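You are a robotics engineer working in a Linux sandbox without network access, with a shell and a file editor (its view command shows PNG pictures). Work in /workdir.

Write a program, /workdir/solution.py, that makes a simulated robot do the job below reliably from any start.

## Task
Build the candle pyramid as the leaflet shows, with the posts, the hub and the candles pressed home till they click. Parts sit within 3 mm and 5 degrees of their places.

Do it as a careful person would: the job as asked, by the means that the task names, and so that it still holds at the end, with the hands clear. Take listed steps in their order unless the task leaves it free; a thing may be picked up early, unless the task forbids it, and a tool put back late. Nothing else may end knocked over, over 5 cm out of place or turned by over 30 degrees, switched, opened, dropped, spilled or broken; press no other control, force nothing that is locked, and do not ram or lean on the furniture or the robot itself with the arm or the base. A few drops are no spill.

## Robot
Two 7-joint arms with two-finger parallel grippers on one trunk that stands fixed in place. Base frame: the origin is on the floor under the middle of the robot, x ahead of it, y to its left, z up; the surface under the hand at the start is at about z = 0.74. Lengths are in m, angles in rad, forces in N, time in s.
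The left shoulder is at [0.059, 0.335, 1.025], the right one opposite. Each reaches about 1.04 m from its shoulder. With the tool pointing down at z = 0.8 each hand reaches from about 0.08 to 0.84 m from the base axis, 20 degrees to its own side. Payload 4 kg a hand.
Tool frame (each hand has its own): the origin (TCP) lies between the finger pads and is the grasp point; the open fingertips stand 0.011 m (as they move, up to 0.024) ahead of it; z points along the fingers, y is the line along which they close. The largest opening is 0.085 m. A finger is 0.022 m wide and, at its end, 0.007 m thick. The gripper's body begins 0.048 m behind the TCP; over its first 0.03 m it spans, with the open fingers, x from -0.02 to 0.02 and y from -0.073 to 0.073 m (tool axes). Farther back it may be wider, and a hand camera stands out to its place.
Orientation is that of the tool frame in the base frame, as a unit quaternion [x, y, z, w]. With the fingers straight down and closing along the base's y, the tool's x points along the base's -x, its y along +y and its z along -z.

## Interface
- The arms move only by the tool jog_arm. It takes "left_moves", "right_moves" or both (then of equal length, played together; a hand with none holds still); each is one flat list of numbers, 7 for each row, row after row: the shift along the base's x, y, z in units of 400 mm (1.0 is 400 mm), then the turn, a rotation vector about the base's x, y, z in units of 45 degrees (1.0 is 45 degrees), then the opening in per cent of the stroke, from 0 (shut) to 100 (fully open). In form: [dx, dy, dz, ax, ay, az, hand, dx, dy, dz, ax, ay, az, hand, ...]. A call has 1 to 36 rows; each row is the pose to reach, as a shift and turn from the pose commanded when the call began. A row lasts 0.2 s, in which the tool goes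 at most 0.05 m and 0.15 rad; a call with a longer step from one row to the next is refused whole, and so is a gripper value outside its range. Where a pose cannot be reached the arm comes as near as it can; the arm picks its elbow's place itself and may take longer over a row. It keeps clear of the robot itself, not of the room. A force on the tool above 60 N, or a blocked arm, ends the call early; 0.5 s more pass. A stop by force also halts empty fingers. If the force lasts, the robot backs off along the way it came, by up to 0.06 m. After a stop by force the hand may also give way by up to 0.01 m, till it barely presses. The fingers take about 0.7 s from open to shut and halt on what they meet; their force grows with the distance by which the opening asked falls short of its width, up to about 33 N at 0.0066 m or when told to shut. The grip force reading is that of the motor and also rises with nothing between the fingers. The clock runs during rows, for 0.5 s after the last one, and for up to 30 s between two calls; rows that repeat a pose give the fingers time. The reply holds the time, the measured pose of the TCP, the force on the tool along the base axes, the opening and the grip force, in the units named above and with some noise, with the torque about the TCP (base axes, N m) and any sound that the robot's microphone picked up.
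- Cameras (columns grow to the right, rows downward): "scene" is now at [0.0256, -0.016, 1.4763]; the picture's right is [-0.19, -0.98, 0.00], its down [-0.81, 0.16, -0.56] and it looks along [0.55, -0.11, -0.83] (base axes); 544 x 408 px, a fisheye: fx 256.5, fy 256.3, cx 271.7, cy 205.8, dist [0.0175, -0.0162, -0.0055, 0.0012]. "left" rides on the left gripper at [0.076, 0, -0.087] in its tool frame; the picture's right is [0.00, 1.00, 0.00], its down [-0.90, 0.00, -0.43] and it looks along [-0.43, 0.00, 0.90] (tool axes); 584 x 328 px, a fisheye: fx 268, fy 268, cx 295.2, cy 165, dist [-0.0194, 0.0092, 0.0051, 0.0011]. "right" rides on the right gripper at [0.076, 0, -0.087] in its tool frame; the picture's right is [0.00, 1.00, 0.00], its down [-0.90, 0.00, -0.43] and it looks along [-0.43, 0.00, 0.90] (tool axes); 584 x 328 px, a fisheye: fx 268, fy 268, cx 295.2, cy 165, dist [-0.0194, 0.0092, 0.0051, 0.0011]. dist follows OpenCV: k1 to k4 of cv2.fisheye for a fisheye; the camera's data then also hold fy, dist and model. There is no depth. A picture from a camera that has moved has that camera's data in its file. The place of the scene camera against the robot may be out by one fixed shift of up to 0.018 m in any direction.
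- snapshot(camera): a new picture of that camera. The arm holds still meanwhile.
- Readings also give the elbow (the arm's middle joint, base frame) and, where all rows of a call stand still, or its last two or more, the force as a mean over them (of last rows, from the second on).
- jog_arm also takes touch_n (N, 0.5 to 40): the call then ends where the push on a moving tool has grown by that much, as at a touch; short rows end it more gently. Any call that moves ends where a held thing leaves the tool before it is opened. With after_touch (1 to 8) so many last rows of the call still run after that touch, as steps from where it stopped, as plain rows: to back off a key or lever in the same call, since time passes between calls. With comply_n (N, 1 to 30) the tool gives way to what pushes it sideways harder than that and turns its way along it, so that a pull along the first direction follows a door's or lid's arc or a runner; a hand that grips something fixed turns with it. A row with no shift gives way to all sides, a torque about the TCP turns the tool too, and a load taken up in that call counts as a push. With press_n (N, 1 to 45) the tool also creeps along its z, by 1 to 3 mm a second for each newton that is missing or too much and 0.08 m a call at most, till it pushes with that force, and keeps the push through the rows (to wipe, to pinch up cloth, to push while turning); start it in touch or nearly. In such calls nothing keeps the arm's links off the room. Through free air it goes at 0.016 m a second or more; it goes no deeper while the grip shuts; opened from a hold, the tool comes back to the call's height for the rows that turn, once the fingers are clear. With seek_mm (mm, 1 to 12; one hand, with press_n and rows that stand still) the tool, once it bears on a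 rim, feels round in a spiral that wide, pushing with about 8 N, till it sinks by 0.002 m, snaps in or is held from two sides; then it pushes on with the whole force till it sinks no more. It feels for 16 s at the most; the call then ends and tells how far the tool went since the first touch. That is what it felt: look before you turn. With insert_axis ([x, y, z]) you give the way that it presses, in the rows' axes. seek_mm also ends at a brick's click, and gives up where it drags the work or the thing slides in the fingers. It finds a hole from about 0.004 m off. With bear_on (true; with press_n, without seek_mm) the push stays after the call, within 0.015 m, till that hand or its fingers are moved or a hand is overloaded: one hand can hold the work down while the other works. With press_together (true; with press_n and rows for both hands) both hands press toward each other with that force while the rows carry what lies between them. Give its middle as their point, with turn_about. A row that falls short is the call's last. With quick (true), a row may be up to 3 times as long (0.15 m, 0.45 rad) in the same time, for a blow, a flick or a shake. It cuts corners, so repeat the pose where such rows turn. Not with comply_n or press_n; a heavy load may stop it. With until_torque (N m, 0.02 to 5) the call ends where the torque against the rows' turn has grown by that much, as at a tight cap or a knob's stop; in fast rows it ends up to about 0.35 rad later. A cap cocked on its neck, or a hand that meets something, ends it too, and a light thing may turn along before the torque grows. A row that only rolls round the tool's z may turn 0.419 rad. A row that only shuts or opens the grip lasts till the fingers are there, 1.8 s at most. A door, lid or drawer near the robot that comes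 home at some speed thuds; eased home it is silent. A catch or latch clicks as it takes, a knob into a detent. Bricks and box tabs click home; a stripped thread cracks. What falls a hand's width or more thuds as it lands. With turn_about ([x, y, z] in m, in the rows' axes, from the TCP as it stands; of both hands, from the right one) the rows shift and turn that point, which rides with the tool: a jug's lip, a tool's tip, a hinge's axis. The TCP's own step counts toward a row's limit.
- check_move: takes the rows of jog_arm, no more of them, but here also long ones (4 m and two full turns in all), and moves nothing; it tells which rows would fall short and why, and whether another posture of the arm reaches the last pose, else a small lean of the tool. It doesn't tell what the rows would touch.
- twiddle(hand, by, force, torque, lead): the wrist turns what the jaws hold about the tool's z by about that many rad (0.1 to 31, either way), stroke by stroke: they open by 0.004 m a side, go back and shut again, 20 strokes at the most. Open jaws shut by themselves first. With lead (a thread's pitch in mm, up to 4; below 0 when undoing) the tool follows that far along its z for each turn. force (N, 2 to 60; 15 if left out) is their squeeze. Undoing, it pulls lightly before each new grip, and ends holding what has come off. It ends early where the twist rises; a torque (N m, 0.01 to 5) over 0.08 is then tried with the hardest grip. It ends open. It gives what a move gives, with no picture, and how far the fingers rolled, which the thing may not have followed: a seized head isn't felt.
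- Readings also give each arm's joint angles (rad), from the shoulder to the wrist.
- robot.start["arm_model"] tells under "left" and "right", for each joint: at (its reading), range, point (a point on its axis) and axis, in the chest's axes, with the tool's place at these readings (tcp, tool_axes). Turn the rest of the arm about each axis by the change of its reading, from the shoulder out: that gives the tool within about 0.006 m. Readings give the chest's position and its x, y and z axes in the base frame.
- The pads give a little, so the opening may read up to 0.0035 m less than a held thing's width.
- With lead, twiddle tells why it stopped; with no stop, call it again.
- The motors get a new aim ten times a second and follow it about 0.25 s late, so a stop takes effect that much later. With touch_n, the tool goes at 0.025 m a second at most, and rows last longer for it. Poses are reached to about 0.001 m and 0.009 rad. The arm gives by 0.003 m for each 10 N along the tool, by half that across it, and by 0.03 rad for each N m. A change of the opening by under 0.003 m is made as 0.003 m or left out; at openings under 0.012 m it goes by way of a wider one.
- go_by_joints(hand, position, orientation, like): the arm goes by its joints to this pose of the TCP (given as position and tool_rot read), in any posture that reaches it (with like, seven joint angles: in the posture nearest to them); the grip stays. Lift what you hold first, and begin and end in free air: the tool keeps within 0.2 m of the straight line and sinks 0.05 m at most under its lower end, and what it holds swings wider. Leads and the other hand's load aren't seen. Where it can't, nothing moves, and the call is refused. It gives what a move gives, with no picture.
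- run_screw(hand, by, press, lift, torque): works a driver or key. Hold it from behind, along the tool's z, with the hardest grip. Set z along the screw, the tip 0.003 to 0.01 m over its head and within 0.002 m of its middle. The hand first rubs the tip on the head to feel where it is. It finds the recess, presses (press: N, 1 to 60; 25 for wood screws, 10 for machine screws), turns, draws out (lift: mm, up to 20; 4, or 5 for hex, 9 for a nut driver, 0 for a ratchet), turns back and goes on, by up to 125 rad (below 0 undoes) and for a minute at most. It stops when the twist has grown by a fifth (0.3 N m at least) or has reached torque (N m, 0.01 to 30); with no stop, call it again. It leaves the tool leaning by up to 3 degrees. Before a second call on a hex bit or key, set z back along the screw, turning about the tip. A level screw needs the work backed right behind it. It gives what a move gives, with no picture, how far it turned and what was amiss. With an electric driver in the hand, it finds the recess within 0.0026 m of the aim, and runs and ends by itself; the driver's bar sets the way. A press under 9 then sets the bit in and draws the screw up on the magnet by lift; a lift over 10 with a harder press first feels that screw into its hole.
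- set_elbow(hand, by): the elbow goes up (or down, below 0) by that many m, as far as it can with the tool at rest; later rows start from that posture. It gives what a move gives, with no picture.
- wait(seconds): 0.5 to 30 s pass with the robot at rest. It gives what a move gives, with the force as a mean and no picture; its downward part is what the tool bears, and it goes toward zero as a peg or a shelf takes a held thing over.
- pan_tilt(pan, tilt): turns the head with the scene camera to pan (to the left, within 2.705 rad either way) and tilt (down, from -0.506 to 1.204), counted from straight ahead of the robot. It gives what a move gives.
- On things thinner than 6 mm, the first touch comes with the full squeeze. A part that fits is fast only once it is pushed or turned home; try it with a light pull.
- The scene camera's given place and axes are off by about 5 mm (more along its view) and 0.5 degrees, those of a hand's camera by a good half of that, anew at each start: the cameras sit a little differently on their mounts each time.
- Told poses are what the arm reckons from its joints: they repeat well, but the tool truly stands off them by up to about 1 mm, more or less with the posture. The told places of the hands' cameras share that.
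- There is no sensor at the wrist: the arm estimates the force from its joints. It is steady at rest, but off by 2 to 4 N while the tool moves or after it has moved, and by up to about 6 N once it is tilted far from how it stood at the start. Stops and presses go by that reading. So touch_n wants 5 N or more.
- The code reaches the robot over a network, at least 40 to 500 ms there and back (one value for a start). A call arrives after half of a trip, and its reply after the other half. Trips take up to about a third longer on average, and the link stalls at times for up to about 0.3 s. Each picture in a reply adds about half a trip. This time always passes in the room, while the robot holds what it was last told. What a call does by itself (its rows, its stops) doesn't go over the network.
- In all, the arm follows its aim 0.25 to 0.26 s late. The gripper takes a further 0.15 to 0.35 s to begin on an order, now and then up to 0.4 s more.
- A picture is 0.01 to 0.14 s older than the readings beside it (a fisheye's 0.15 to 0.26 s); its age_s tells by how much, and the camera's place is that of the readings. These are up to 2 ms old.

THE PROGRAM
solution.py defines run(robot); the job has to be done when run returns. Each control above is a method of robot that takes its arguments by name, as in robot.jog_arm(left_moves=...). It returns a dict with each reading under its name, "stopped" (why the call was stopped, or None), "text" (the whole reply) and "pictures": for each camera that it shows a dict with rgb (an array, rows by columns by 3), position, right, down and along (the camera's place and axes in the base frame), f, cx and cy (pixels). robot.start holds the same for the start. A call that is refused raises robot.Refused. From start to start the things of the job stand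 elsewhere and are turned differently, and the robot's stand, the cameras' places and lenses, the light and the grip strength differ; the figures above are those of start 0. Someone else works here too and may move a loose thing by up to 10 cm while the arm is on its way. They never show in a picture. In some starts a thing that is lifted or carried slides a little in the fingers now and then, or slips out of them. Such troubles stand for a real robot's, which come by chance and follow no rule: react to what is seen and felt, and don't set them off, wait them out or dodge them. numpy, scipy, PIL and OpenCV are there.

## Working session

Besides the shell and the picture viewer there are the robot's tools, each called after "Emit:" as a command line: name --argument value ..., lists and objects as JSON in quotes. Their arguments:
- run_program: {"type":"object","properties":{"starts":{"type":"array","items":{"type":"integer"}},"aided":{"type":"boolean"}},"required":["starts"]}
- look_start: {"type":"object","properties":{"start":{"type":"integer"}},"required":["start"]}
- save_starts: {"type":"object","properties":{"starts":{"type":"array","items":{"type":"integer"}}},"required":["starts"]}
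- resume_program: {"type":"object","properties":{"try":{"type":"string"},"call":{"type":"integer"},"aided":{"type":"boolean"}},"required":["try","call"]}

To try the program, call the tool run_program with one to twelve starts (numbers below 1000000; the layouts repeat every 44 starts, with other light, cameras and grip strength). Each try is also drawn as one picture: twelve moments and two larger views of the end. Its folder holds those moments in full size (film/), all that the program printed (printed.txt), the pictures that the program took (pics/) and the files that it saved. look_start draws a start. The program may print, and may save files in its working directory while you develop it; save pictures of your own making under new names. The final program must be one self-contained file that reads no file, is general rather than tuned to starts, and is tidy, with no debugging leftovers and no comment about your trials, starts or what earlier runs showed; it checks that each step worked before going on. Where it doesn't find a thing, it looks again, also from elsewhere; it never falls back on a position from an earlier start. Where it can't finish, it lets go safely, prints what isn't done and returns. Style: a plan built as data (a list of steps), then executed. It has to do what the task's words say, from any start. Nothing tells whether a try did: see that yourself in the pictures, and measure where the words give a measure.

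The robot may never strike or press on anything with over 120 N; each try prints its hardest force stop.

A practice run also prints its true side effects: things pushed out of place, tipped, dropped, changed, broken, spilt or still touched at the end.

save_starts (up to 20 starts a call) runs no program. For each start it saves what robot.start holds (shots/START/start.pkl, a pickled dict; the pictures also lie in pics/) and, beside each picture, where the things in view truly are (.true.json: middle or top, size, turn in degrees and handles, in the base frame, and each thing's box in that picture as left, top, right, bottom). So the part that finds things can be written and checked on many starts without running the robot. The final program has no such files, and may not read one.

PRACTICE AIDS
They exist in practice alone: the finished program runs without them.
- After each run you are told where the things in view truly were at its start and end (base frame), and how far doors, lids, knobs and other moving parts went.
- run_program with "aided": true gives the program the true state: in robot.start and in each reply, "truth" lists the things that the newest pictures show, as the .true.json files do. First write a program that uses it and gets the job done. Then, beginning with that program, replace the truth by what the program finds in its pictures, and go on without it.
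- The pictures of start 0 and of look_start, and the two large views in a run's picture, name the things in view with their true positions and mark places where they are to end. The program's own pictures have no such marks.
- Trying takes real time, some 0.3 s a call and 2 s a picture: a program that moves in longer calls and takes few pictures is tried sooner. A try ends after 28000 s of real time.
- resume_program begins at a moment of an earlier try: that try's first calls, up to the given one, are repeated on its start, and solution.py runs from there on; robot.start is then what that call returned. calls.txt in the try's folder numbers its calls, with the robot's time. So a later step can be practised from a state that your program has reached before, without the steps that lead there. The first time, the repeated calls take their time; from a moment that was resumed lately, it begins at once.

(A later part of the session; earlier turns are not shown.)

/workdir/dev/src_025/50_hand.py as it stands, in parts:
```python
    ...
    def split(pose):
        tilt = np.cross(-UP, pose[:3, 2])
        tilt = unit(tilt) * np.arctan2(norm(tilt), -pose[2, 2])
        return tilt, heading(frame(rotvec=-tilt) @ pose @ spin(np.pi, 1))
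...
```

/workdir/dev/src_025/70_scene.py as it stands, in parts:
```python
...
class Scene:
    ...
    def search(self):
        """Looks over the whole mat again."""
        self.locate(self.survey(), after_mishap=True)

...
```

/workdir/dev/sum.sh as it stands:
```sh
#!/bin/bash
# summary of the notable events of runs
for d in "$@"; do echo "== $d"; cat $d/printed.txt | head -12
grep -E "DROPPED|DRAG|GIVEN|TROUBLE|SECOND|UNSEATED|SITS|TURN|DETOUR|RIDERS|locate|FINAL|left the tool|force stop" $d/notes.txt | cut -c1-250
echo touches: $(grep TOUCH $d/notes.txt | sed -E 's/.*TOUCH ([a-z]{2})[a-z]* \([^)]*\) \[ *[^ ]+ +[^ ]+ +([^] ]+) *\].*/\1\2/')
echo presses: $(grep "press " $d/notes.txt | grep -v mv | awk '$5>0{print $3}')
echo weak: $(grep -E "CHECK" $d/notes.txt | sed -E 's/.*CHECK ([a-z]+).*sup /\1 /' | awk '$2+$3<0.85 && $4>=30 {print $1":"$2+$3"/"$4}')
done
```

```bash
cd /workdir; ls runs; grep -l "seek_mm" runs/*/calls.txt runs/*/printed.txt runs/*/notes.txt dev/*.py dev/src_*/* 2>/dev/null | head; grep -h "seek" runs/*/printed.txt runs/*/notes.txt | cut -c1-400 | head -20; awk -F'[][|]' '$2>=1480 && $2<1720' runs/025_start27/notes.txt | grep -E "TOUCH|held|TRUTH|host|PLAN|touch_n|SECOND" | cut -c1-190
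```

```text
002_start1
003_start0
004_start0
005_start0
006_start0
007_start0
008_start0
009_start0
010_start0
011_start0
012_start0
012_start1
013_start0
013_start1
013_start11
013_start14
013_start15
013_start16
013_start17
013_start18
013_start19
013_start3
013_start4
013_start5
014_start0
014_start4
015_start0
015_start1
015_start2
015_start4
016_start4
016_start5
017_start16
018_start11
019_start1
020_start1
021_start20
021_start21
023_start21
024_start15
024_start20
024_start27
025_start15
025_start17
025_start25
025_start27
[1489|1183|213] host base [-0.8  1.6  0.1][ 0.  -0.   3.9] sup 0.71 0.50 1259
[1489|1184|214] TRUTH spindle [ 0.5 -0.4 -1.2] yaw 114.00 -127 tilt 0 0.11
[1489|1184|214] TRUTH snowman [-0.9 -1.1 -1.1] yaw 106.00 -22 tilt 0 0.11
[1489|1184|214] TRUTH tree [-0.2  0.6 -0.9] yaw 79.00 -127 tilt 0 0.11
[1489|1184|214] TRUTH tree [ 1.3 -0.6 -0.9] yaw -168.00 -142 tilt 0 0.11
[1489|1184|214] TRUTH post [-1.  -2.4 -0.1] yaw 165.00 -120 tilt 0 0.39
[1489|1184|214] TRUTH post [ 0.8 -0.9 -0.2] yaw -165.00 -90 tilt 0 0.82
[1489|1184|214] TRUTH beam [ 0.3 -1.5 -0.4] yaw -179.00 0 tilt 0 0.10
[1489|1184|214] TRUTH candle [ 0.2 -0.6 -0. ] yaw -55.00 25 tilt 0 0.10
[1489|1188|218] PLAN candle 5.00 right [658.4 269.1 806. ][-104.9   42.1 -179.8] [687.4 -75.7 831.3][-109.9   42.1  179.9] 35.80
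[1514|1207|223] PLAN candle 5.15 right [658.5 269.1 809.2][-105.2   41.9  179.4] [687.4 -75.7 831.3][-109.9   42.1  179.9] 35.80
[1525|1213|223]    mv r 10 [658.3 269.6 808.7] err [-0.4  0.4 -0.6][ 0.1 -0.   0.1] w 35.50 F [-1.2  1.5  1.3] q [ 0.7  1.2  0.1  0.8 -0.9  0.7 -1.9] {'touch_n': 9} 
[1537|1225|226] held candle [-0.4  0.4 -0.2][ 0.   0.1 -0.1] sup 0.79 0.54 77
[1537|1225|226] host base [-0.6  0.2 -0.1][-0. -0. -0.] sup 0.68 0.45 274
[1540|1228|226] held candle [-0.4 -0.8  0.2][-0.5  0.2 -0. ] sup 0.74 0.50 77
[1540|1228|226] host base [ 0.1 -0.1 -0.1][-0.  -0.1  0.1] sup 0.67 0.43 540
[1545|1231|226]    mv r 12 [687.5 -75.8 840.3] err [ 0.2 -0.2 16.7][ 0.2  0.3 -0.2] w 14.00 F [-1.8  0.6  1. ] q [ 0.1  0.9 -0.1  1.4 -1.   0.7 -1.3] {'touch_n': 6} stopped in row 7 (right h
[1545|1231|226] TOUCH candle (0, 0) [-0.1 -0.   9.7][ 0.2  0.3 -0.2]
[1548|1235|226] held candle [0.2 0.2 0.2][-0.3 -0.2  0.1] sup 0.81 0.57 77
[1548|1235|226] host base [0.4 0.1 0.1][-0.  -0.  -0.1] sup 0.70 0.49 276
[1551|1237|226] held candle [-0.4 -0.4  0.2][-0.7  0.4 -0. ] sup 0.77 0.48 77
[1551|1238|227] host base [-0.1 -0.1  0.1][-0. -0.  0.] sup 0.70 0.46 542
[1556|1241|227]    mv r 12 [686.5 -77.  839.6] err [-0.8 -0.5 16.3][-0.2 -0.1 -0.2] w 14.00 F [0.9 0.5 1.7] q [ 0.   0.9 -0.1  1.4 -1.   0.7 -1.2] {'touch_n': 6} stopped in row 8 (right hand
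[1556|1241|227] TOUCH candle (0, 0) [-0.6 -0.7  9.3][-0.2 -0.1 -0.2]
[1560|1244|227] held candle [ 0.3 -0.2  0.2][-0.4 -0.1  0.1] sup 0.80 0.53 77
[1572|1254|227] SECOND candle [ 0.2  0.3 -0.1][ 1.3 -0.6  0. ] sup 0.78 0.53 77
[1580|1259|228] host base [-0.1 -0.  -0.1][-0. -0. -0.] sup 0.71 0.48 274
[1583|1262|228] held candle [-0.1 -0.  -0.2][-0.3  0.3 -0. ] sup 0.79 0.48 77
[1583|1262|228] host base [-0.   0.1 -0.1][-0.  -0.   0.1] sup 0.69 0.46 542
[1587|1265|228]    mv r 12 [687.5 -76.2 840.6] err [ 0.2 -0.4 17.4][-0.2 -0.2 -0.4] w 14.00 F [-2.3 -0.1  1.9] q [ 0.   0.9 -0.1  1.4 -1.   0.7 -1.2] {'touch_n': 6} stopped in row 7 (right h
[1587|1265|228] TOUCH candle (0, 0) [ 0.4 -0.6 10.4][-0.2 -0.2 -0.4]
[1591|1268|228] held candle [ 0.2  0.4 -0.3][-0.1  0.  -0. ] sup 0.77 0.53 77
[1604|1279|229] SECOND candle [ 0.  0. -0.][ 0.1 -0.  -0. ] sup 0.77 0.53 77
[1611|1284|229] host base [ 0.2  0.1 -0.1][ 0.  -0.   0.1] sup 0.71 0.47 274
[1613|1287|229] held candle [-0.7 -0.9  0.8][-0.6  0.4 -0.1] sup 0.79 0.48 77
[1613|1287|229] host base [-0.1  0.   0.1][-0. -0. -0.] sup 0.68 0.45 538
[1618|1291|229]    mv r 12 [687.2 -76.6 840.6] err [ 0.1  0.5 17.9][-0.   0.   0.1] w 14.00 F [-1.6  1.3  1.3] q [ 0.   0.9 -0.1  1.4 -1.   0.7 -1.2] {'touch_n': 6} stopped in row 6 (right h
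[1618|1291|229] TOUCH candle (1.8, 0) [-0.3 -0.8 10.9][-0.   0.   0.1]
[1621|1295|229] held candle [ 0.5  1.2 -0.6][ 0.4 -0.3  0. ] sup 0.83 0.56 77
[1621|1295|229] host base [-0.  -0.1  0.1][-0. -0.  0.] sup 0.72 0.46 272
[1624|1298|229] held candle [-0.2 -0.7  0.3][-0.8  0.4 -0. ] sup 0.76 0.47 77
[1624|1298|229] host base [ 0.  -0.1 -0. ][-0. -0. -0.] sup 0.71 0.45 538
[1629|1301|229]    mv r 12 [687.3 -76.1 841.2] err [-0.2 -0.4 18.1][-0.1  0.  -0.2] w 14.00 F [-0.3  1.8  0.2] q [ 0.   0.9 -0.1  1.4 -1.   0.7 -1.2] {'touch_n': 6} stopped in row 7 (right h
[1629|1301|229] TOUCH candle (-1.8, 0) [ 0.3  0.8 11.1][-0.1  0.  -0.2]
[1632|1305|229] held candle [ 0.4  0.5 -0.3][ 0.1 -0.2  0. ] sup 0.82 0.55 77
[1632|1305|230] host base [ 0.4 -0.1  0. ][-0.  -0.   0.1] sup 0.70 0.46 272
[1635|1309|230] held candle [-0.6 -1.3  0.5][-1.1  0.5 -0. ] sup 0.81 0.50 77
[1635|1309|230] host base [-0.1  0.1 -0.1][-0.  -0.  -0.1] sup 0.66 0.40 542
[1640|1313|230]    mv r 12 [685.5 -76.2 842.4] err [-0.1  0.4 19.7][0.3 0.1 0. ] w 14.00 F [-1.1  1.1  2.2] q [ 0.   0.9 -0.1  1.4 -1.1  0.7 -1.2] {'touch_n': 6} stopped in row 6 (right hand
[1640|1313|230] TOUCH candle (0, 1.5) [-1.7  1.3 12.7][0.3 0.1 0. ]
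[1643|1316|230] held candle [ 0.6  1.2 -0.4][ 0.7 -0.3  0. ] sup 0.82 0.54 76
[1643|1317|230] host base [-0.1  0.3  0.1][-0.  -0.   0.1] sup 0.71 0.45 272
[1646|1320|230] held candle [-0.2 -0.2 -0. ][-0.3  0.1 -0. ] sup 0.84 0.54 77
[1646|1320|230] host base [ 0.1 -0.1 -0. ][-0.  -0.  -0.1] sup 0.69 0.42 536
[1650|1323|230]    mv r 12 [687.4 -77.7 840.7] err [-0.8  0.4 17.4][-0.3  0.3 -0.2] w 14.00 F [-1.5  1.5  2.2] q [ 0.   0.9 -0.1  1.4 -1.   0.7 -1.2] {'touch_n': 6} stopped in row 6 (right h
[1650|1323|230] TOUCH candle (0, -1.5) [ 0.4 -0.5 10.3][-0.3  0.3 -0.2]
[1654|1327|230] held candle [ 0.6  0.7 -0.1][ 0.4 -0.3  0. ] sup 0.82 0.55 73
[1654|1327|230] host base [-0.2  0.1  0. ][-0.  0. -0.] sup 0.71 0.48 275
[1657|1330|230] held candle [-0.1 -0.6  0.3][-0.6  0.1  0. ] sup 0.82 0.51 68
[1657|1331|231] host base [ 0.1 -0.1  0.1][-0. -0. -0.] sup 0.69 0.44 539
[1662|1336|231]    mv r 12 [686.1 -79.2 832.2] err [0.5 1.1 9. ][ 0.6 -0.1 -0.1] w 14.00 F [0.2 3.7 2.5] q [-0.   0.9 -0.1  1.5 -1.1  0.7 -1.2] {'touch_n': 6} stopped in row 12 (right hand):
[1662|1336|231] TOUCH candle (3.5, 0) [-0.1 -0.6  2.1][ 0.6 -0.1 -0.1]
[1681|1360|239] PLAN candle 5.54 right [647.5 315.1 808.9][-150.3   41.4  179.5] [778.2 -73.5 831.6][-112.7   42.1 -179.7] 35.80
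[1714|1388|249] PLAN candle 5.48 right [647.1 315.5 808.8][-149.6   41.8 -179.9] [778.2 -73.5 831.6][-112.7   42.1 -179.7] 35.80
```

```bash
cd /workdir; awk -F'[][|]' '($2>=1820 && $2<1865)||($2>=2140 && $2<2180)' runs/025_start15/notes.txt | grep -E "mv|elbow" | cut -c1-290;  awk -F'[][|]' '$2>=560 && $2<620' runs/025_start27/notes.txt | grep -E "mv|elbow" | cut -c1-170; grep -h "out of reach" runs/025_start{27,25,17}/notes.txt | cut -c1-300
```

```text
[1822|1642|214]    mv l 24 [ 410.4  438.1 1084. ] err [ 0.2  0.3 -0.4][ 0.1 -0.5  0.1] w 48.10 F [ 0.9 -0.3 -1.7] q [ 0.1  0.   0.4  1.7 -0.   1.2  1.8]   stops so far: 1, the hardest at 96 N
[1825|1643|214]    mv l 10 [ 359.5  559.9 1100.2] err [-0.5 -0.1  0.2][ 0.1  0.2 -0.1] w 48.10 F [ 1.7 -0.3 -1.4] q [-0.2  0.2  0.6  1.5 -0.1  1.5  2.9]   stops so far: 1, the hardest at 96 N
[1825|1644|214] elbow 0.12 0.00
[1833|1647|214]    mv r 24 [ 510.7 -311.3 1021.7] err [-0.1 -0.3 -0.6][-0.1 -0.  -0.1] w 29.60 F [ 1.1 -1.3  0.3] q [ 2.4 -0.3  2.5  1.7 -0.2  1.   0.1]   stops so far: 1, the hardest at 96 N
[1838|1650|214]    mv r 24 [669.3 -43.6 915.6] err [-0.6  0.4  0.4][ 0.1  0.1 -0.1] w 29.60 F [1.4 0.6 0.2] q [ 3.  -0.8  2.5  1.5 -0.2  0.4 -2.1]   stops so far: 1, the hardest at 96 N
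[1839|1650|214]    mv r 1 [670.6 -44.  915.4] err [0.7 0.  0.2][ 0.1  0.1 -0.1] w 29.60 F [1.8 0.5 0.2] q [ 3.  -0.8  2.5  1.5 -0.2  0.4 -2.1]   stops so far: 1, the hardest at 96 N
[1844|1653|214]    mv r 24 [662.1  -2.1 987.4] err [  4.1 -25.2   9.8][ 29.2   4.6 -23.9] w 29.60 F [ 1.8  0.1 -0.3] q [ 3.1 -1.1  1.6  1.3  1.5  1.4 -2.4]   right hand out of reach, approached as far as the arm can: row 18 (row 18: joint 1 at its end (1 is at the shoulder); short by 0.004
[1844|1654|214]    mv r 10 [663.5  -3.3 999.5] err [   1.4   -1.2 -100.5][ 0.1  0.  -0.4] w 29.60 F [ 3.   0.2 -0.7] q [ 3.1 -1.   1.6  1.3  1.4  1.3 -2.4]   right hand out of reach, approached as far as the arm can: row 1 (row 1: joint 1 at its end (1 is at the shoulder); short by 0.011 m
[1847|1655|214]    mv r 10 [ 593.   -42.5 1099.9] err [-0.5 -0.5 -0.1][-0.  -0.1 -0.1] w 29.60 F [ 0.9  1.4 -0.7] q [ 2.9 -0.8  1.5  1.4  1.3  1.5 -2.4]   stops so far: 1, the hardest at 96 N
[1848|1656|214]    mv r 2 [ 593.2  -42.7 1130. ] err [ 0.2 -0.2  0. ][0.  0.1 0.1] w 29.60 F [ 1.1  0.3 -0.6] q [ 2.9 -0.8  1.5  1.3  1.2  1.5 -2.3]   stops so far: 1, the hardest at 96 N
[2142|1806|230]    mv l 24 [ 686.5   21.3 1011.4] err [ 0.5  0.1 -0.2][-0.2  0.1  0.4] w 48.10 F [ 0.6  1.2 -1.7] q [ 0.9  0.9  1.1  0.9 -0.7  1.3 -0.1]   stops so far: 2, the hardest at 96 N
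[2142|1806|230]    mv l 1 [ 685.2   20.9 1011.7] err [-0.8 -0.3  0.1][-0.3  0.1 -0.2] w 48.10 F [ 0.1  0.5 -1.9] q [ 0.9  0.9  1.1  0.9 -0.7  1.3 -0.1]   stops so far: 2, the hardest at 96 N
[2148|1809|230]    mv l 24 [578.6  21.2 959.7] err [ 0.3 -0.2 -0.2][-0.3  0.  -0.5] w 48.10 F [ 1.   0.5 -2.4] q [ 1.2  0.6  0.7  1.7 -0.1  0.5  1.6]   stops so far: 2, the hardest at 96 N
[2151|1812|230]    mv l 13 [558.2  17.7 940.7] err [ 0.  -3.4  3. ][ 0.1 -0.2 -0.2] w 47.30 F [ 1.6 -3.5  1. ] q [1.3 0.6 0.7 1.8 0.4 0.3 2.1]   stops so far: 2, the hardest at 96 N
[2154|1815|230]    mv l 9 [531.9  19.3 936.8] err [-0.8 -1.4  1.1][-0.  -0.3  0.2] w 47.60 F [-1.6 -5.2  3.6] q [1.  0.5 0.4 1.7 0.1 0.6 2.3]   stops so far: 2, the hardest at 96 N
[2160|1822|230]    mv l 24 [687.   94.8 986.6] err [ 0.7  5.3 -4.4][-0.3  0.1 -0.1] w 48.10 F [ 0.6 -0.8 -3.4] q [ 0.2  0.8  0.2  1.1 -0.8  1.3  1.6]   stops so far: 2, the hardest at 96 N
[2162|1824|230]    mv l 9 [ 687.1   94.7 1100.7] err [ 0.1 -0.1  0.7][ 0.1 -0.1  0. ] w 48.10 F [ 1.7 -1.1 -2.9] q [ 0.2  0.7  0.3  0.8 -0.8  1.5  1.4]   stops so far: 2, the hardest at 96 N
[2163|1824|230]    mv l 1 [ 687.1   94.9 1130. ] err [0.  0.2 0. ][-0. -0.  0.] w 48.10 F [ 0.9 -1.7 -2.2] q [ 0.2  0.8  0.3  0.6 -0.8  1.6  1.3]   stops so far: 2, the hardest at 96 N
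[2173|1828|231]    mv l 22 [624.6  20.1 995.1] err [-0.  -0.6 -0.5][ 0.2 -0.2 -0.1] w 48.10 F [ 0.3  1.1 -0.9] q [ 0.4  0.8 -0.4  0.9  0.4  1.4  2.4]   stops so far: 2, the hardest at 96 N
[2179|1831|231]    mv l 24 [670.7 108.3 985.1] err [0.3 0.2 0.6][-0.2 -0.2 -0.1] w 48.10 F [ 0.2 -0.7 -1.7] q [ 0.2  0.7 -0.1  1.  -0.1  1.2  0.7]   stops so far: 2, the hardest at 96 N
[561|474|96]    mv r 24 [637.8 -79.7 886.3] err [ 0.  -0.5 -1. ][0.1 0.1 0. ] w 35.50 F [-0.4  2.8  0.8] q [ 0.4  0.7  0.2  1.5 -0.6  0.8 -1.8]  
[563|475|96]    mv r 9 [701.4 -52.  887.7] err [-0.1  0.6  0.1][-0.  -0.4  0. ] w 35.50 F [-1.8  1.6  2.2] q [-0.4  1.1 -0.8  1.6 -1.1  0.2 -0.9]  
[565|477|96]    mv r 3 [708.3 -41.3 879.9] err [ 0.1 -0.1  0.1][ 0.1  0.  -0.2] w 35.50 F [-1.7  1.8  2.9] q [-0.3  1.1 -0.8  1.6 -1.1  0.2 -0.9]  
[567|478|96]    mv r 11 [725.  -11.1 859.3] err [0.  0.3 0.2][-0.   0.1  0.2] w 35.50 F [-1.3  2.2  1.3] q [-0.2  1.1 -0.8  1.5 -1.1  0.2 -1. ] {'touch_n': 9} 
[569|479|96]    mv r 2 [725.1 -11.2 859.3] err [ 0.1 -0.1  0. ][0. 0. 0.] w 12.70 F [-0.9  2.   1.3] q [-0.2  1.1 -0.8  1.5 -1.1  0.2 -1. ]  
[574|483|96]    mv r 24 [719.9  -0.3 858.4] err [ 0.2 -0.6  0.1][ 0.   0.3 -0. ] w 12.70 F [ 2.9 -2.5 -0.6] q [ 0.2  1.6 -1.5  1.4 -0.5 -1.8 -1.8]  
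[576|484|96]    mv r 6 [720.4   3.2 858.3] err [-0.2  0.6  0. ][-0.4 -0.1 -0.2] w 12.70 F [ 4.1 -4.3  0.6] q [ 0.4  1.6 -1.5  1.1 -0.5 -1.9 -1.8]  
[578|485|96]    mv r 2 [720.6   3.6 858.3] err [0.2 0.4 0. ][ 0.3  0.1 -0.1] w 35.20 F [ 4.5 -2.5  0.5] q [ 0.4  1.6 -1.5  1.1 -0.5 -1.9 -1.8]  
[579|486|96]    mv r 5 [689.5  20.2 875.8] err [ 0.3 -0.4 -0.5][-0.1 -0.1 -0.1] w 35.20 F [ 3.7 -2.3 -0.9] q [ 0.4  1.6 -1.5  1.1 -0.6 -2.  -1.8]  
[583|487|96]    mv r 14 [ 688.6   20.3 1099.8] err [-0.9  0.1 -0.2][-0. -0.  0.] w 35.20 F [ 4.2 -2.4 -0.9] q [ 0.5  1.1 -1.2  0.9 -1.1 -1.8 -1.7]  
[584|488|96]    mv r 2 [ 688.2   20.7 1130.9] err [-0.4  0.4  0.9][0.1 0.1 0.2] w 35.20 F [ 3.5 -2.1 -0.1] q [ 0.5  1.1 -1.2  0.9 -1.1 -1.8 -1.6]  
[603|496|96]    mv r 24 [649.2  -3.  955. ] err [-0.1 -0.3 -0.8][0. 0. 0.] w 35.20 F [ 0.8 -1.8  0.1] q [ 0.4  0.7 -0.5  1.2  0.7  1.   2.1]  
[609|499|97]    mv r 24 [668.6 -28.8 979. ] err [-0.5 -0.2  1.3][ 0.1 -0.   0.1] w 35.20 F [0.8 1.4 0.9] q [ 0.3  0.6 -0.2  1.3  0.   0.7  0.4]  
[614|501|97]    mv r 24 [692.1 -57.2 956.9] err [ 0.3  0.6 -1. ][-0.1 -0.   0.2] w 35.20 F [-0.2  1.6  1.1] q [ 0.3  0.7  0.1  1.4 -0.8  0.8 -1.3]  
[617|502|97]    mv r 9 [695.7 -63.4 914.5] err [ 0.1 -0.8 -0.1][-0.1 -0.1 -0. ] w 35.20 F [0.7 1.8 2. ] q [ 0.2  0.8  0.1  1.4 -1.   0.7 -1.6]  
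```

```bash
cd /workdir; dev/sum.sh runs/025_start25 runs/025_start17 | cut -c1-220; grep -h "closed hub\|PLAN hub" runs/02[3-5]*/notes.txt | cut -c1-150 | grep -v "0.00 of" | tail -30 | grep -B1 closed
```

```text
== runs/025_start25
Mishap: the right hand did not get there (stopped in row 5 (right hand): the held thing left the tool; the commanded pose is now the measured one)
[498|432|96] TURN 3.16 spindle right -60.00 of -60.00
[853|652|117] SECOND post [-0.  -0.1 -0. ][-0.1 -0.   0. ] sup 0.67 0.49 184
[1303|997|151] SECOND candle [-0.5  0.7  0.6][-1.   0.2  0.1] sup 0.66 0.33 80
[1732|1337|211] TURN 2.06 vane right -30.00 of -30.00
[1900|1462|231]    mv r 6 [ 750.8 -307.8  823.4] err [ 0.2  0.8 -0.3][-0. -0.  0.] w 0.00 F [-0.7 -1.  -1. ] q [ 0.3  0.9  0.3  1.3 -0.1  0.6 -0.5]  stopped in row 5 (right hand): the held thing left the tool; the comman
[1935|1488|237] TROUBLE the right hand did not get there (stopped in row 5 (right hand): the held thing left the tool; the commanded pose is now the measured one)
[1999|1526|241] RIDERS spindle 3 [(1, 0), (2, -3), (1, 3), (1, 7), (1, -121)]
[2092|1601|255] DETOUR 5.91 right 16.70 [ 744.9 -462.6  752. ][-126.4   10.3  -29.2] [479.2 119.1 753. ][  0.   11.  -29.5]
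[2123|1628|264] DETOUR 5.87 right 16.70 [ 744.8 -461.7  751.3][-126.7    9.7  -30.9] [479.2 119.1 753. ][ -0.   11.  -29.5]
[2194|1684|276] TURN 2.13 vane right 60.00 of 60.00
[2316|1765|289] DETOUR 9.32 right 11.80 [ 726.8 -194.7  751.9][-18.7   7.8 -40.6] [479.  119.  753.1][  0.    9.5 -34. ]
[2396|1814|303] TURN 2.45 vane right 80.00 of 120.00
[2458|1858|311] TURN 2.07 vane right 30.00 of 30.00
[2621|1966|321] FINAL base:759/0 beam:905/0 candle:803/0 hub:956/0 post:834/0 post:834/0 snowman:806/0 spindle:849/0 tree:804/0 tree:804/0 vane:956/3 vane:956/3 vane:956/3 vane:957/3 vane:957/3 vane:957/3
touches: sp0.2 tr-0.8 tr-2.6 sn-3.2 po10.3 po0.9 po14.1 po12.1 po1. be39.4 be-0.4 ca0.9 ca0.9 ca0.6 ca2.2 hu0.1 va-0.1 va0.3 va0.5 va1.3 va0.9 va0.8
presses: 12 22 17 17 17 17 17
weak:
== runs/025_start17
Mishap: the left hand did not get there (stopped in row 3 (left hand): the held thing left the tool; the commanded pose is now the measured one)
[95|79|9] locate leaflet 1 [(0.74, 2)]
[224|224|57] DETOUR 2.05 right 11.80 [ 801.5 -152.2  754.9][160.5  10.4 -30.6] [534.9 201.2 753. ][-150.    11.   -29.5]
[390|366|82] SECOND spindle [-0. -0.  0.][-0.   0.1 -0.1] sup 0.80 0.39 408
[515|457|93] SECOND tree [ 0.  -0.3 -0.4][0.9 0.3 0. ] sup 0.78 0.28 108
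[690|673|214] TURN 2.75 spindle left 60.00 of 60.00
[1219|1068|252] SECOND candle [ 0.2 -0.  -0.2][-0.1  0.   0. ] sup 0.82 0.54 66
[1329|1182|281] TURN 2.41 beam right -120.00 of -120.00
[1492|1295|288] TURN 2.55 beam right 119.95 of 119.95
[1604|1375|293]    mv l 6 [506.8 418.4 804.5] err [ -1.5  -0.4 -18.5][-0.   0.1  0. ] w 0.00 F [ 0.7 -0.6 -0.2] q [-0.2  0.9  0.   1.3  0.   1.3  0.1]  stopped in row 3 (left hand): the held thing left the tool; the comm
[1626|1391|295] TROUBLE the left hand did not get there (stopped in row 3 (left hand): the held thing left the tool; the commanded pose is now the measured one)
[1848|1557|310] SECOND vane [ 0.  -0.5 -1.1][-0.2  0.   0.1] sup 0.71 0.38 58
[1918|1620|326] TURN 2.13 vane right 60.00 of 60.00
[2134|1778|357] DETOUR 3.63 left 11.80 [ 450.9 -115.1  754.9][-99.8   3.4   8.7] [465.1 158.8 753. ][ 30.   11.  -29.5]
[2221|1839|372] DETOUR 6.53 right 16.70 [ 700.6 -319.3  753.7][-47.4  10.7 -30.1] [465.1 158.8 753. ][ 30.   11.  -29.5]
[2251|1861|381] DETOUR 6.44 right 16.70 [ 700.6 -319.5  755.6][-47.5  10.8 -29.6] [465.1 158.8 753. ][ 30.   11.  -29.5]
[2312|1907|393] TURN 1.92 vane left 60.00 of 60.00
[2440|2004|399] FINAL base:759/0 beam:905/0 candle:803/0 candle:803/0 hub:956/1 post:834/0 post:834/0 snowman:805/1 spindle:849/1 tree:804/1 tree:804/1 vane:955/4 vane:956/5 vane:957/3 vane:957/3 vane:957/4 vane:958/2
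touches: sp13.2 sp12.6 sp-0. tr5.4 tr4.8 tr0.3 tr-1.5 sn-2. po1.5 po11.3 po1.6 be0.2 ca3. ca10.3 ca10.4 ca1.6 ca2.7 ca2.4 hu0.7 va0.8 va0.4 va0.7 va1.6 va0.2 va-0.2
presses: 17 17 17 17 17 17 12
weak:
[1601|1072|155] PLAN hub 2.61 right [560.   -7.1 786.8][119.5  24.1 179.8] [ 721.3 -149.   985.4][-127.9   23.9 -179.8] 39.60
[1617|1079|155] closed hub 17.60 of 17.60
--
[1459|1114|167] PLAN hub 3.19 left [610.1 190.  785.3][ 60.4  24.  179.8] [693.8  17.3 984.4][-169.5   23.9  180. ] 39.60
[1472|1121|167] closed hub 17.70 of 17.60
--
[2164|1616|306] PLAN hub 3.26 right [577.4 178.6 787. ][-165.6   23.7 -179.7] [710.4 -56.4 985.5][ 171.7   24.3 -179.6] 39.60
[2189|1629|307] closed hub 17.60 of 17.60
--
[1585|1365|293] PLAN hub 2.24 left [506.1 418.6 788. ][  4.2  24.1 179.9] [648.6  20.7 986.7][-166.5   24.  -179.9] 39.60
[1603|1375|293] closed hub 15.10 of 17.60
[1678|1424|299] PLAN hub 2.24 left [505.1 418.7 788.2][   4.3   24.  -179.9] [648.6  20.5 986.9][-166.7   23.9 -179.9] 39.60
[1692|1432|299] closed hub 17.60 of 17.60
--
[1504|1161|186] PLAN hub 3.13 right [580.2 132.1 785.6][ 175.1   24.  -179.9] [692.2 -35.2 984.1][173.6  23.9 180. ] 39.60
[1523|1172|186] closed hub 17.10 of 17.60
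--
[2526|1878|297] PLAN hub 3.27 left [576.7 210.2 786.4][104.2  35.9 179.9] [726.    4.9 984.5][123.6  36.1 179.7] 39.60
[2540|1885|297] closed hub 12.70 of 17.60
```

```bash
cd /workdir; python3 - <<'E'
import re,glob,numpy as np
for f in sorted(glob.glob('runs/02[3-5]*/notes.txt')):
    last={}
    for l in open(f):
        m=re.search(r'mv (.) \d+ \[(.*?)\].* q \[(.*?)\]',l)
        if m:
            q=np.array(m[3].split(),float)
            bad=q[1]<0.0 or abs(q[0])>1.8 or abs(q[2])>2
            if bad or last.get(m[1]): print(f[5:16],l[:14],m[1],m[2],q)
            last[m[1]]=bad
E
```

```text
024_start15 [1846|1451|212 r  360.2 -560.4 1099.3 [ 1.4 -0.4  1.7  1.5  0.4  1.6  2.3]
024_start15 [1848|1452|212 r  360.4 -559.8 1100.4 [ 1.5 -0.4  1.7  1.5  0.4  1.6  2.3]
024_start15 [1988|1575|244 r  771.5 -291.5  827.  [ 3.  -1.1  2.4  1.1  1.1  1.1  1.7]
024_start15 [1994|1578|244 r  790.6 -330.3  838.5 [ 2.8 -1.   2.5  1.   0.5  0.9  0.2]
024_start15 [1995|1579|244 r  790.1 -330.6  839.7 [ 2.8 -1.   2.5  1.1  0.5  0.8  0.1]
024_start15 [2000|1583|244 r  774.3 -352.4  828.1 [ 2.7 -1.   2.6  1.1  0.2  0.8 -2. ]
024_start15 [2002|1584|244 r  772.1 -354.9  828.1 [ 2.7 -1.   2.6  1.1  0.2  0.8 -2.3]
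024_start15 [2018|1601|254 r  359.9 -559.8 1099.5 [ 1.3 -0.2  2.2  1.6 -0.3  1.4 -1.5]
024_start15 [2019|1602|254 r  360.  -560.1 1130.2 [ 1.3 -0.2  2.2  1.6 -0.3  1.5 -1.5]
024_start15 [2037|1611|254 r  794.6 -314.2  823.2 [-0.1  1.  -0.1  1.  -0.3  0.8  1.6]
024_start15 [2067|1634|257 r  365.  -523.4 1088.8 [ 1.5 -0.6  1.3  1.6  0.6  1.6  1.9]
024_start15 [2069|1635|257 r  359.7 -560.2 1099.2 [ 1.5 -0.7  1.4  1.5  0.7  1.7  2. ]
024_start15 [2122|1676|271 r 478.5 125.4 862.4 [ 1.3  1.   0.9  1.3 -0.7  1.1  2.7]
024_start27 [606|483|81]   r  492.7 -279.1 1015.6 [-0.6  1.5 -2.5  2.1 -1.6 -2.   3.1]
024_start27 [609|484|81]   r  492.7 -276.5 1015.7 [-0.6  1.5 -2.5  2.1 -1.6 -2.   3.1]
024_start27 [610|485|81]   r  486.7 -285.9 1018.8 [-0.6  1.5 -2.5  2.1 -1.6 -2.   3.1]
024_start27 [612|487|81]   r  486.6 -283.8 1017.8 [-0.6  1.5 -2.5  2.1 -1.6 -2.   3.1]
024_start27 [613|487|82]   r  480.4 -292.5 1020.3 [-0.6  1.4 -2.5  2.1 -1.7 -2.   3.1]
024_start27 [616|488|82]   r  480.4 -290.  1019.7 [-0.6  1.5 -2.5  2.1 -1.7 -2.   3.1]
024_start27 [617|489|82]   r  475.9 -297.8 1021.9 [-0.7  1.4 -2.5  2.1 -1.7 -2.   3.1]
024_start27 [619|490|82]   r  475.5 -295.2 1021.5 [-0.6  1.4 -2.5  2.1 -1.7 -2.   3.1]
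024_start27 [620|491|82]   r  468.9 -304.5 1024.9 [-0.7  1.4 -2.5  2.1 -1.7 -2.   3.1]
024_start27 [622|492|82]   r  469.7 -302.3 1024.6 [-0.7  1.4 -2.5  2.1 -1.7 -2.   3.1]
024_start27 [624|493|82]   r  463.  -311.1 1026.9 [-0.7  1.4 -2.5  2.1 -1.7 -2.   3.1]
024_start27 [626|494|82]   r  463.2 -308.3 1026.4 [-0.7  1.4 -2.5  2.1 -1.7 -2.   3.1]
024_start27 [627|495|82]   r  457.  -317.1 1028.3 [-0.7  1.4 -2.6  2.1 -1.8 -2.   3.1]
024_start27 [629|496|82]   r  456.8 -314.8 1028.3 [-0.7  1.4 -2.5  2.1 -1.8 -2.   3.1]
024_start27 [630|497|82]   r  452.3 -322.1 1030.7 [-0.7  1.4 -2.6  2.1 -1.8 -2.   3.1]
024_start27 [632|497|82]   r  451.  -322.4 1030.3 [-0.7  1.4 -2.6  2.1 -1.8 -2.   3.1]
025_start15 [1036|859|154] r  439.  -350.1 1095.5 [ 1.8  0.   2.2  1.8 -0.4  1.2  0.2]
025_start15 [1041|863|154] r  359.6 -559.1 1100.6 [ 1.7 -0.2  2.2  1.5  0.2  1.5  2.6]
025_start15 [1042|864|154] r  360.2 -560.4 1099.7 [ 1.7 -0.2  2.2  1.5  0.2  1.5  2.6]
025_start15 [1265|1081|169 r  530.1 -327.  1082.  [ 2.4 -0.4  2.5  1.4 -0.1  1.4  0.1]
025_start15 [1270|1085|169 r  674.3 -127.1 1068.3 [ 2.8 -0.8  2.4  1.  -0.2  1.2 -1.9]
025_start15 [1274|1089|169 r  559.7 -120.5 1093.1 [ 2.7 -0.2  2.4  1.8 -0.3  0.6 -2.5]
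025_start15 [1280|1096|170 r  440.  -350.8 1096.6 [ 2.1  0.   2.5  1.8 -0.4  1.2  0.2]
025_start15 [1286|1101|170 r  359.9 -559.4 1100.1 [ 1.9 -0.2  2.4  1.5  0.1  1.5  2.7]
025_start15 [1287|1102|170 r  360.  -559.4 1099.9 [ 1.9 -0.2  2.4  1.5  0.1  1.5  2.7]
025_start15 [1519|1349|188 r  532.5 -326.4 1081.9 [ 2.5 -0.4  2.6  1.4 -0.2  1.4  0.1]
025_start15 [1524|1353|188 r  679.6 -128.6 1069.  [ 2.8 -0.8  2.5  1.  -0.2  1.3 -1.9]
025_start15 [1526|1355|188 r  679.6 -127.7 1068.1 [ 2.8 -0.8  2.5  1.  -0.2  1.2 -1.9]
025_start15 [1532|1361|189 r  496.7 -392.8 1086.5 [ 2.  -0.6  1.9  1.4  0.2  1.5  0.3]
025_start15 [1537|1365|189 r  360.7 -560.3 1099.7 [ 1.6 -0.8  1.2  1.5  0.8  1.8  1.9]
025_start15 [1833|1647|214 r  510.7 -311.3 1021.7 [ 2.4 -0.3  2.5  1.7 -0.2  1.   0.1]
025_start15 [1838|1650|214 r 669.3 -43.6 915.6 [ 3.  -0.8  2.5  1.5 -0.2  0.4 -2.1]
025_start15 [1839|1650|214 r 670.6 -44.  915.4 [ 3.  -0.8  2.5  1.5 -0.2  0.4 -2.1]
025_start15 [1844|1653|214 r 662.1  -2.1 987.4 [ 3.1 -1.1  1.6  1.3  1.5  1.4 -2.4]
025_start15 [1844|1654|214 r 663.5  -3.3 999.5 [ 3.1 -1.   1.6  1.3  1.4  1.3 -2.4]
025_start15 [1847|1655|214 r  593.   -42.5 1099.9 [ 2.9 -0.8  1.5  1.4  1.3  1.5 -2.4]
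025_start15 [1848|1656|214 r  593.2  -42.7 1130.  [ 2.9 -0.8  1.5  1.3  1.2  1.5 -2.3]
025_start15 [1865|1664|214 r  359.9 -559.7 1099.7 [-0.6  0.2  0.   1.5 -0.   1.5  2.8]
025_start15 [1980|1734|226 l  409.7  394.9 1070.2 [ 0.9 -0.1  1.   1.9  0.2  1.1  1.3]
025_start15 [1984|1736|226 l  360.2  559.7 1099.3 [ 0.3  0.2  1.2  1.6 -0.2  1.5  3. ]
025_start15 [2011|1749|228 r  412.7 -385.4 1069.5 [ 0.7 -0.1  0.8  1.9  0.1  1.1  1.3]
025_start15 [2014|1750|228 r  360.1 -560.6 1099.7 [ 0.2  0.2  1.   1.5 -0.2  1.5  3. ]
025_start15 [2307|1912|247 l  356.1  440.3 1069.8 [-0.3 -0.1 -0.1  1.9  0.2  1.2  2.1]
025_start15 [2311|1915|247 l  535.8  260.1 1069.9 [ 0.2  0.4 -0.3  1.4  0.5  1.4  1.5]
025_start27 [1610|1283|229 l  359.5  560.3 1100.2 [ 1.9 -0.2  2.5  1.5  0.1  1.5  2.7]
025_start27 [1611|1284|229 l  360.3  560.  1100.1 [ 1.9 -0.2  2.5  1.5  0.1  1.5  2.7]
025_start27 [1774|1433|257 l 579.9 -49.5 958.  [ 1.5  0.8  1.1  1.6 -0.5  0.5  2.7]
```

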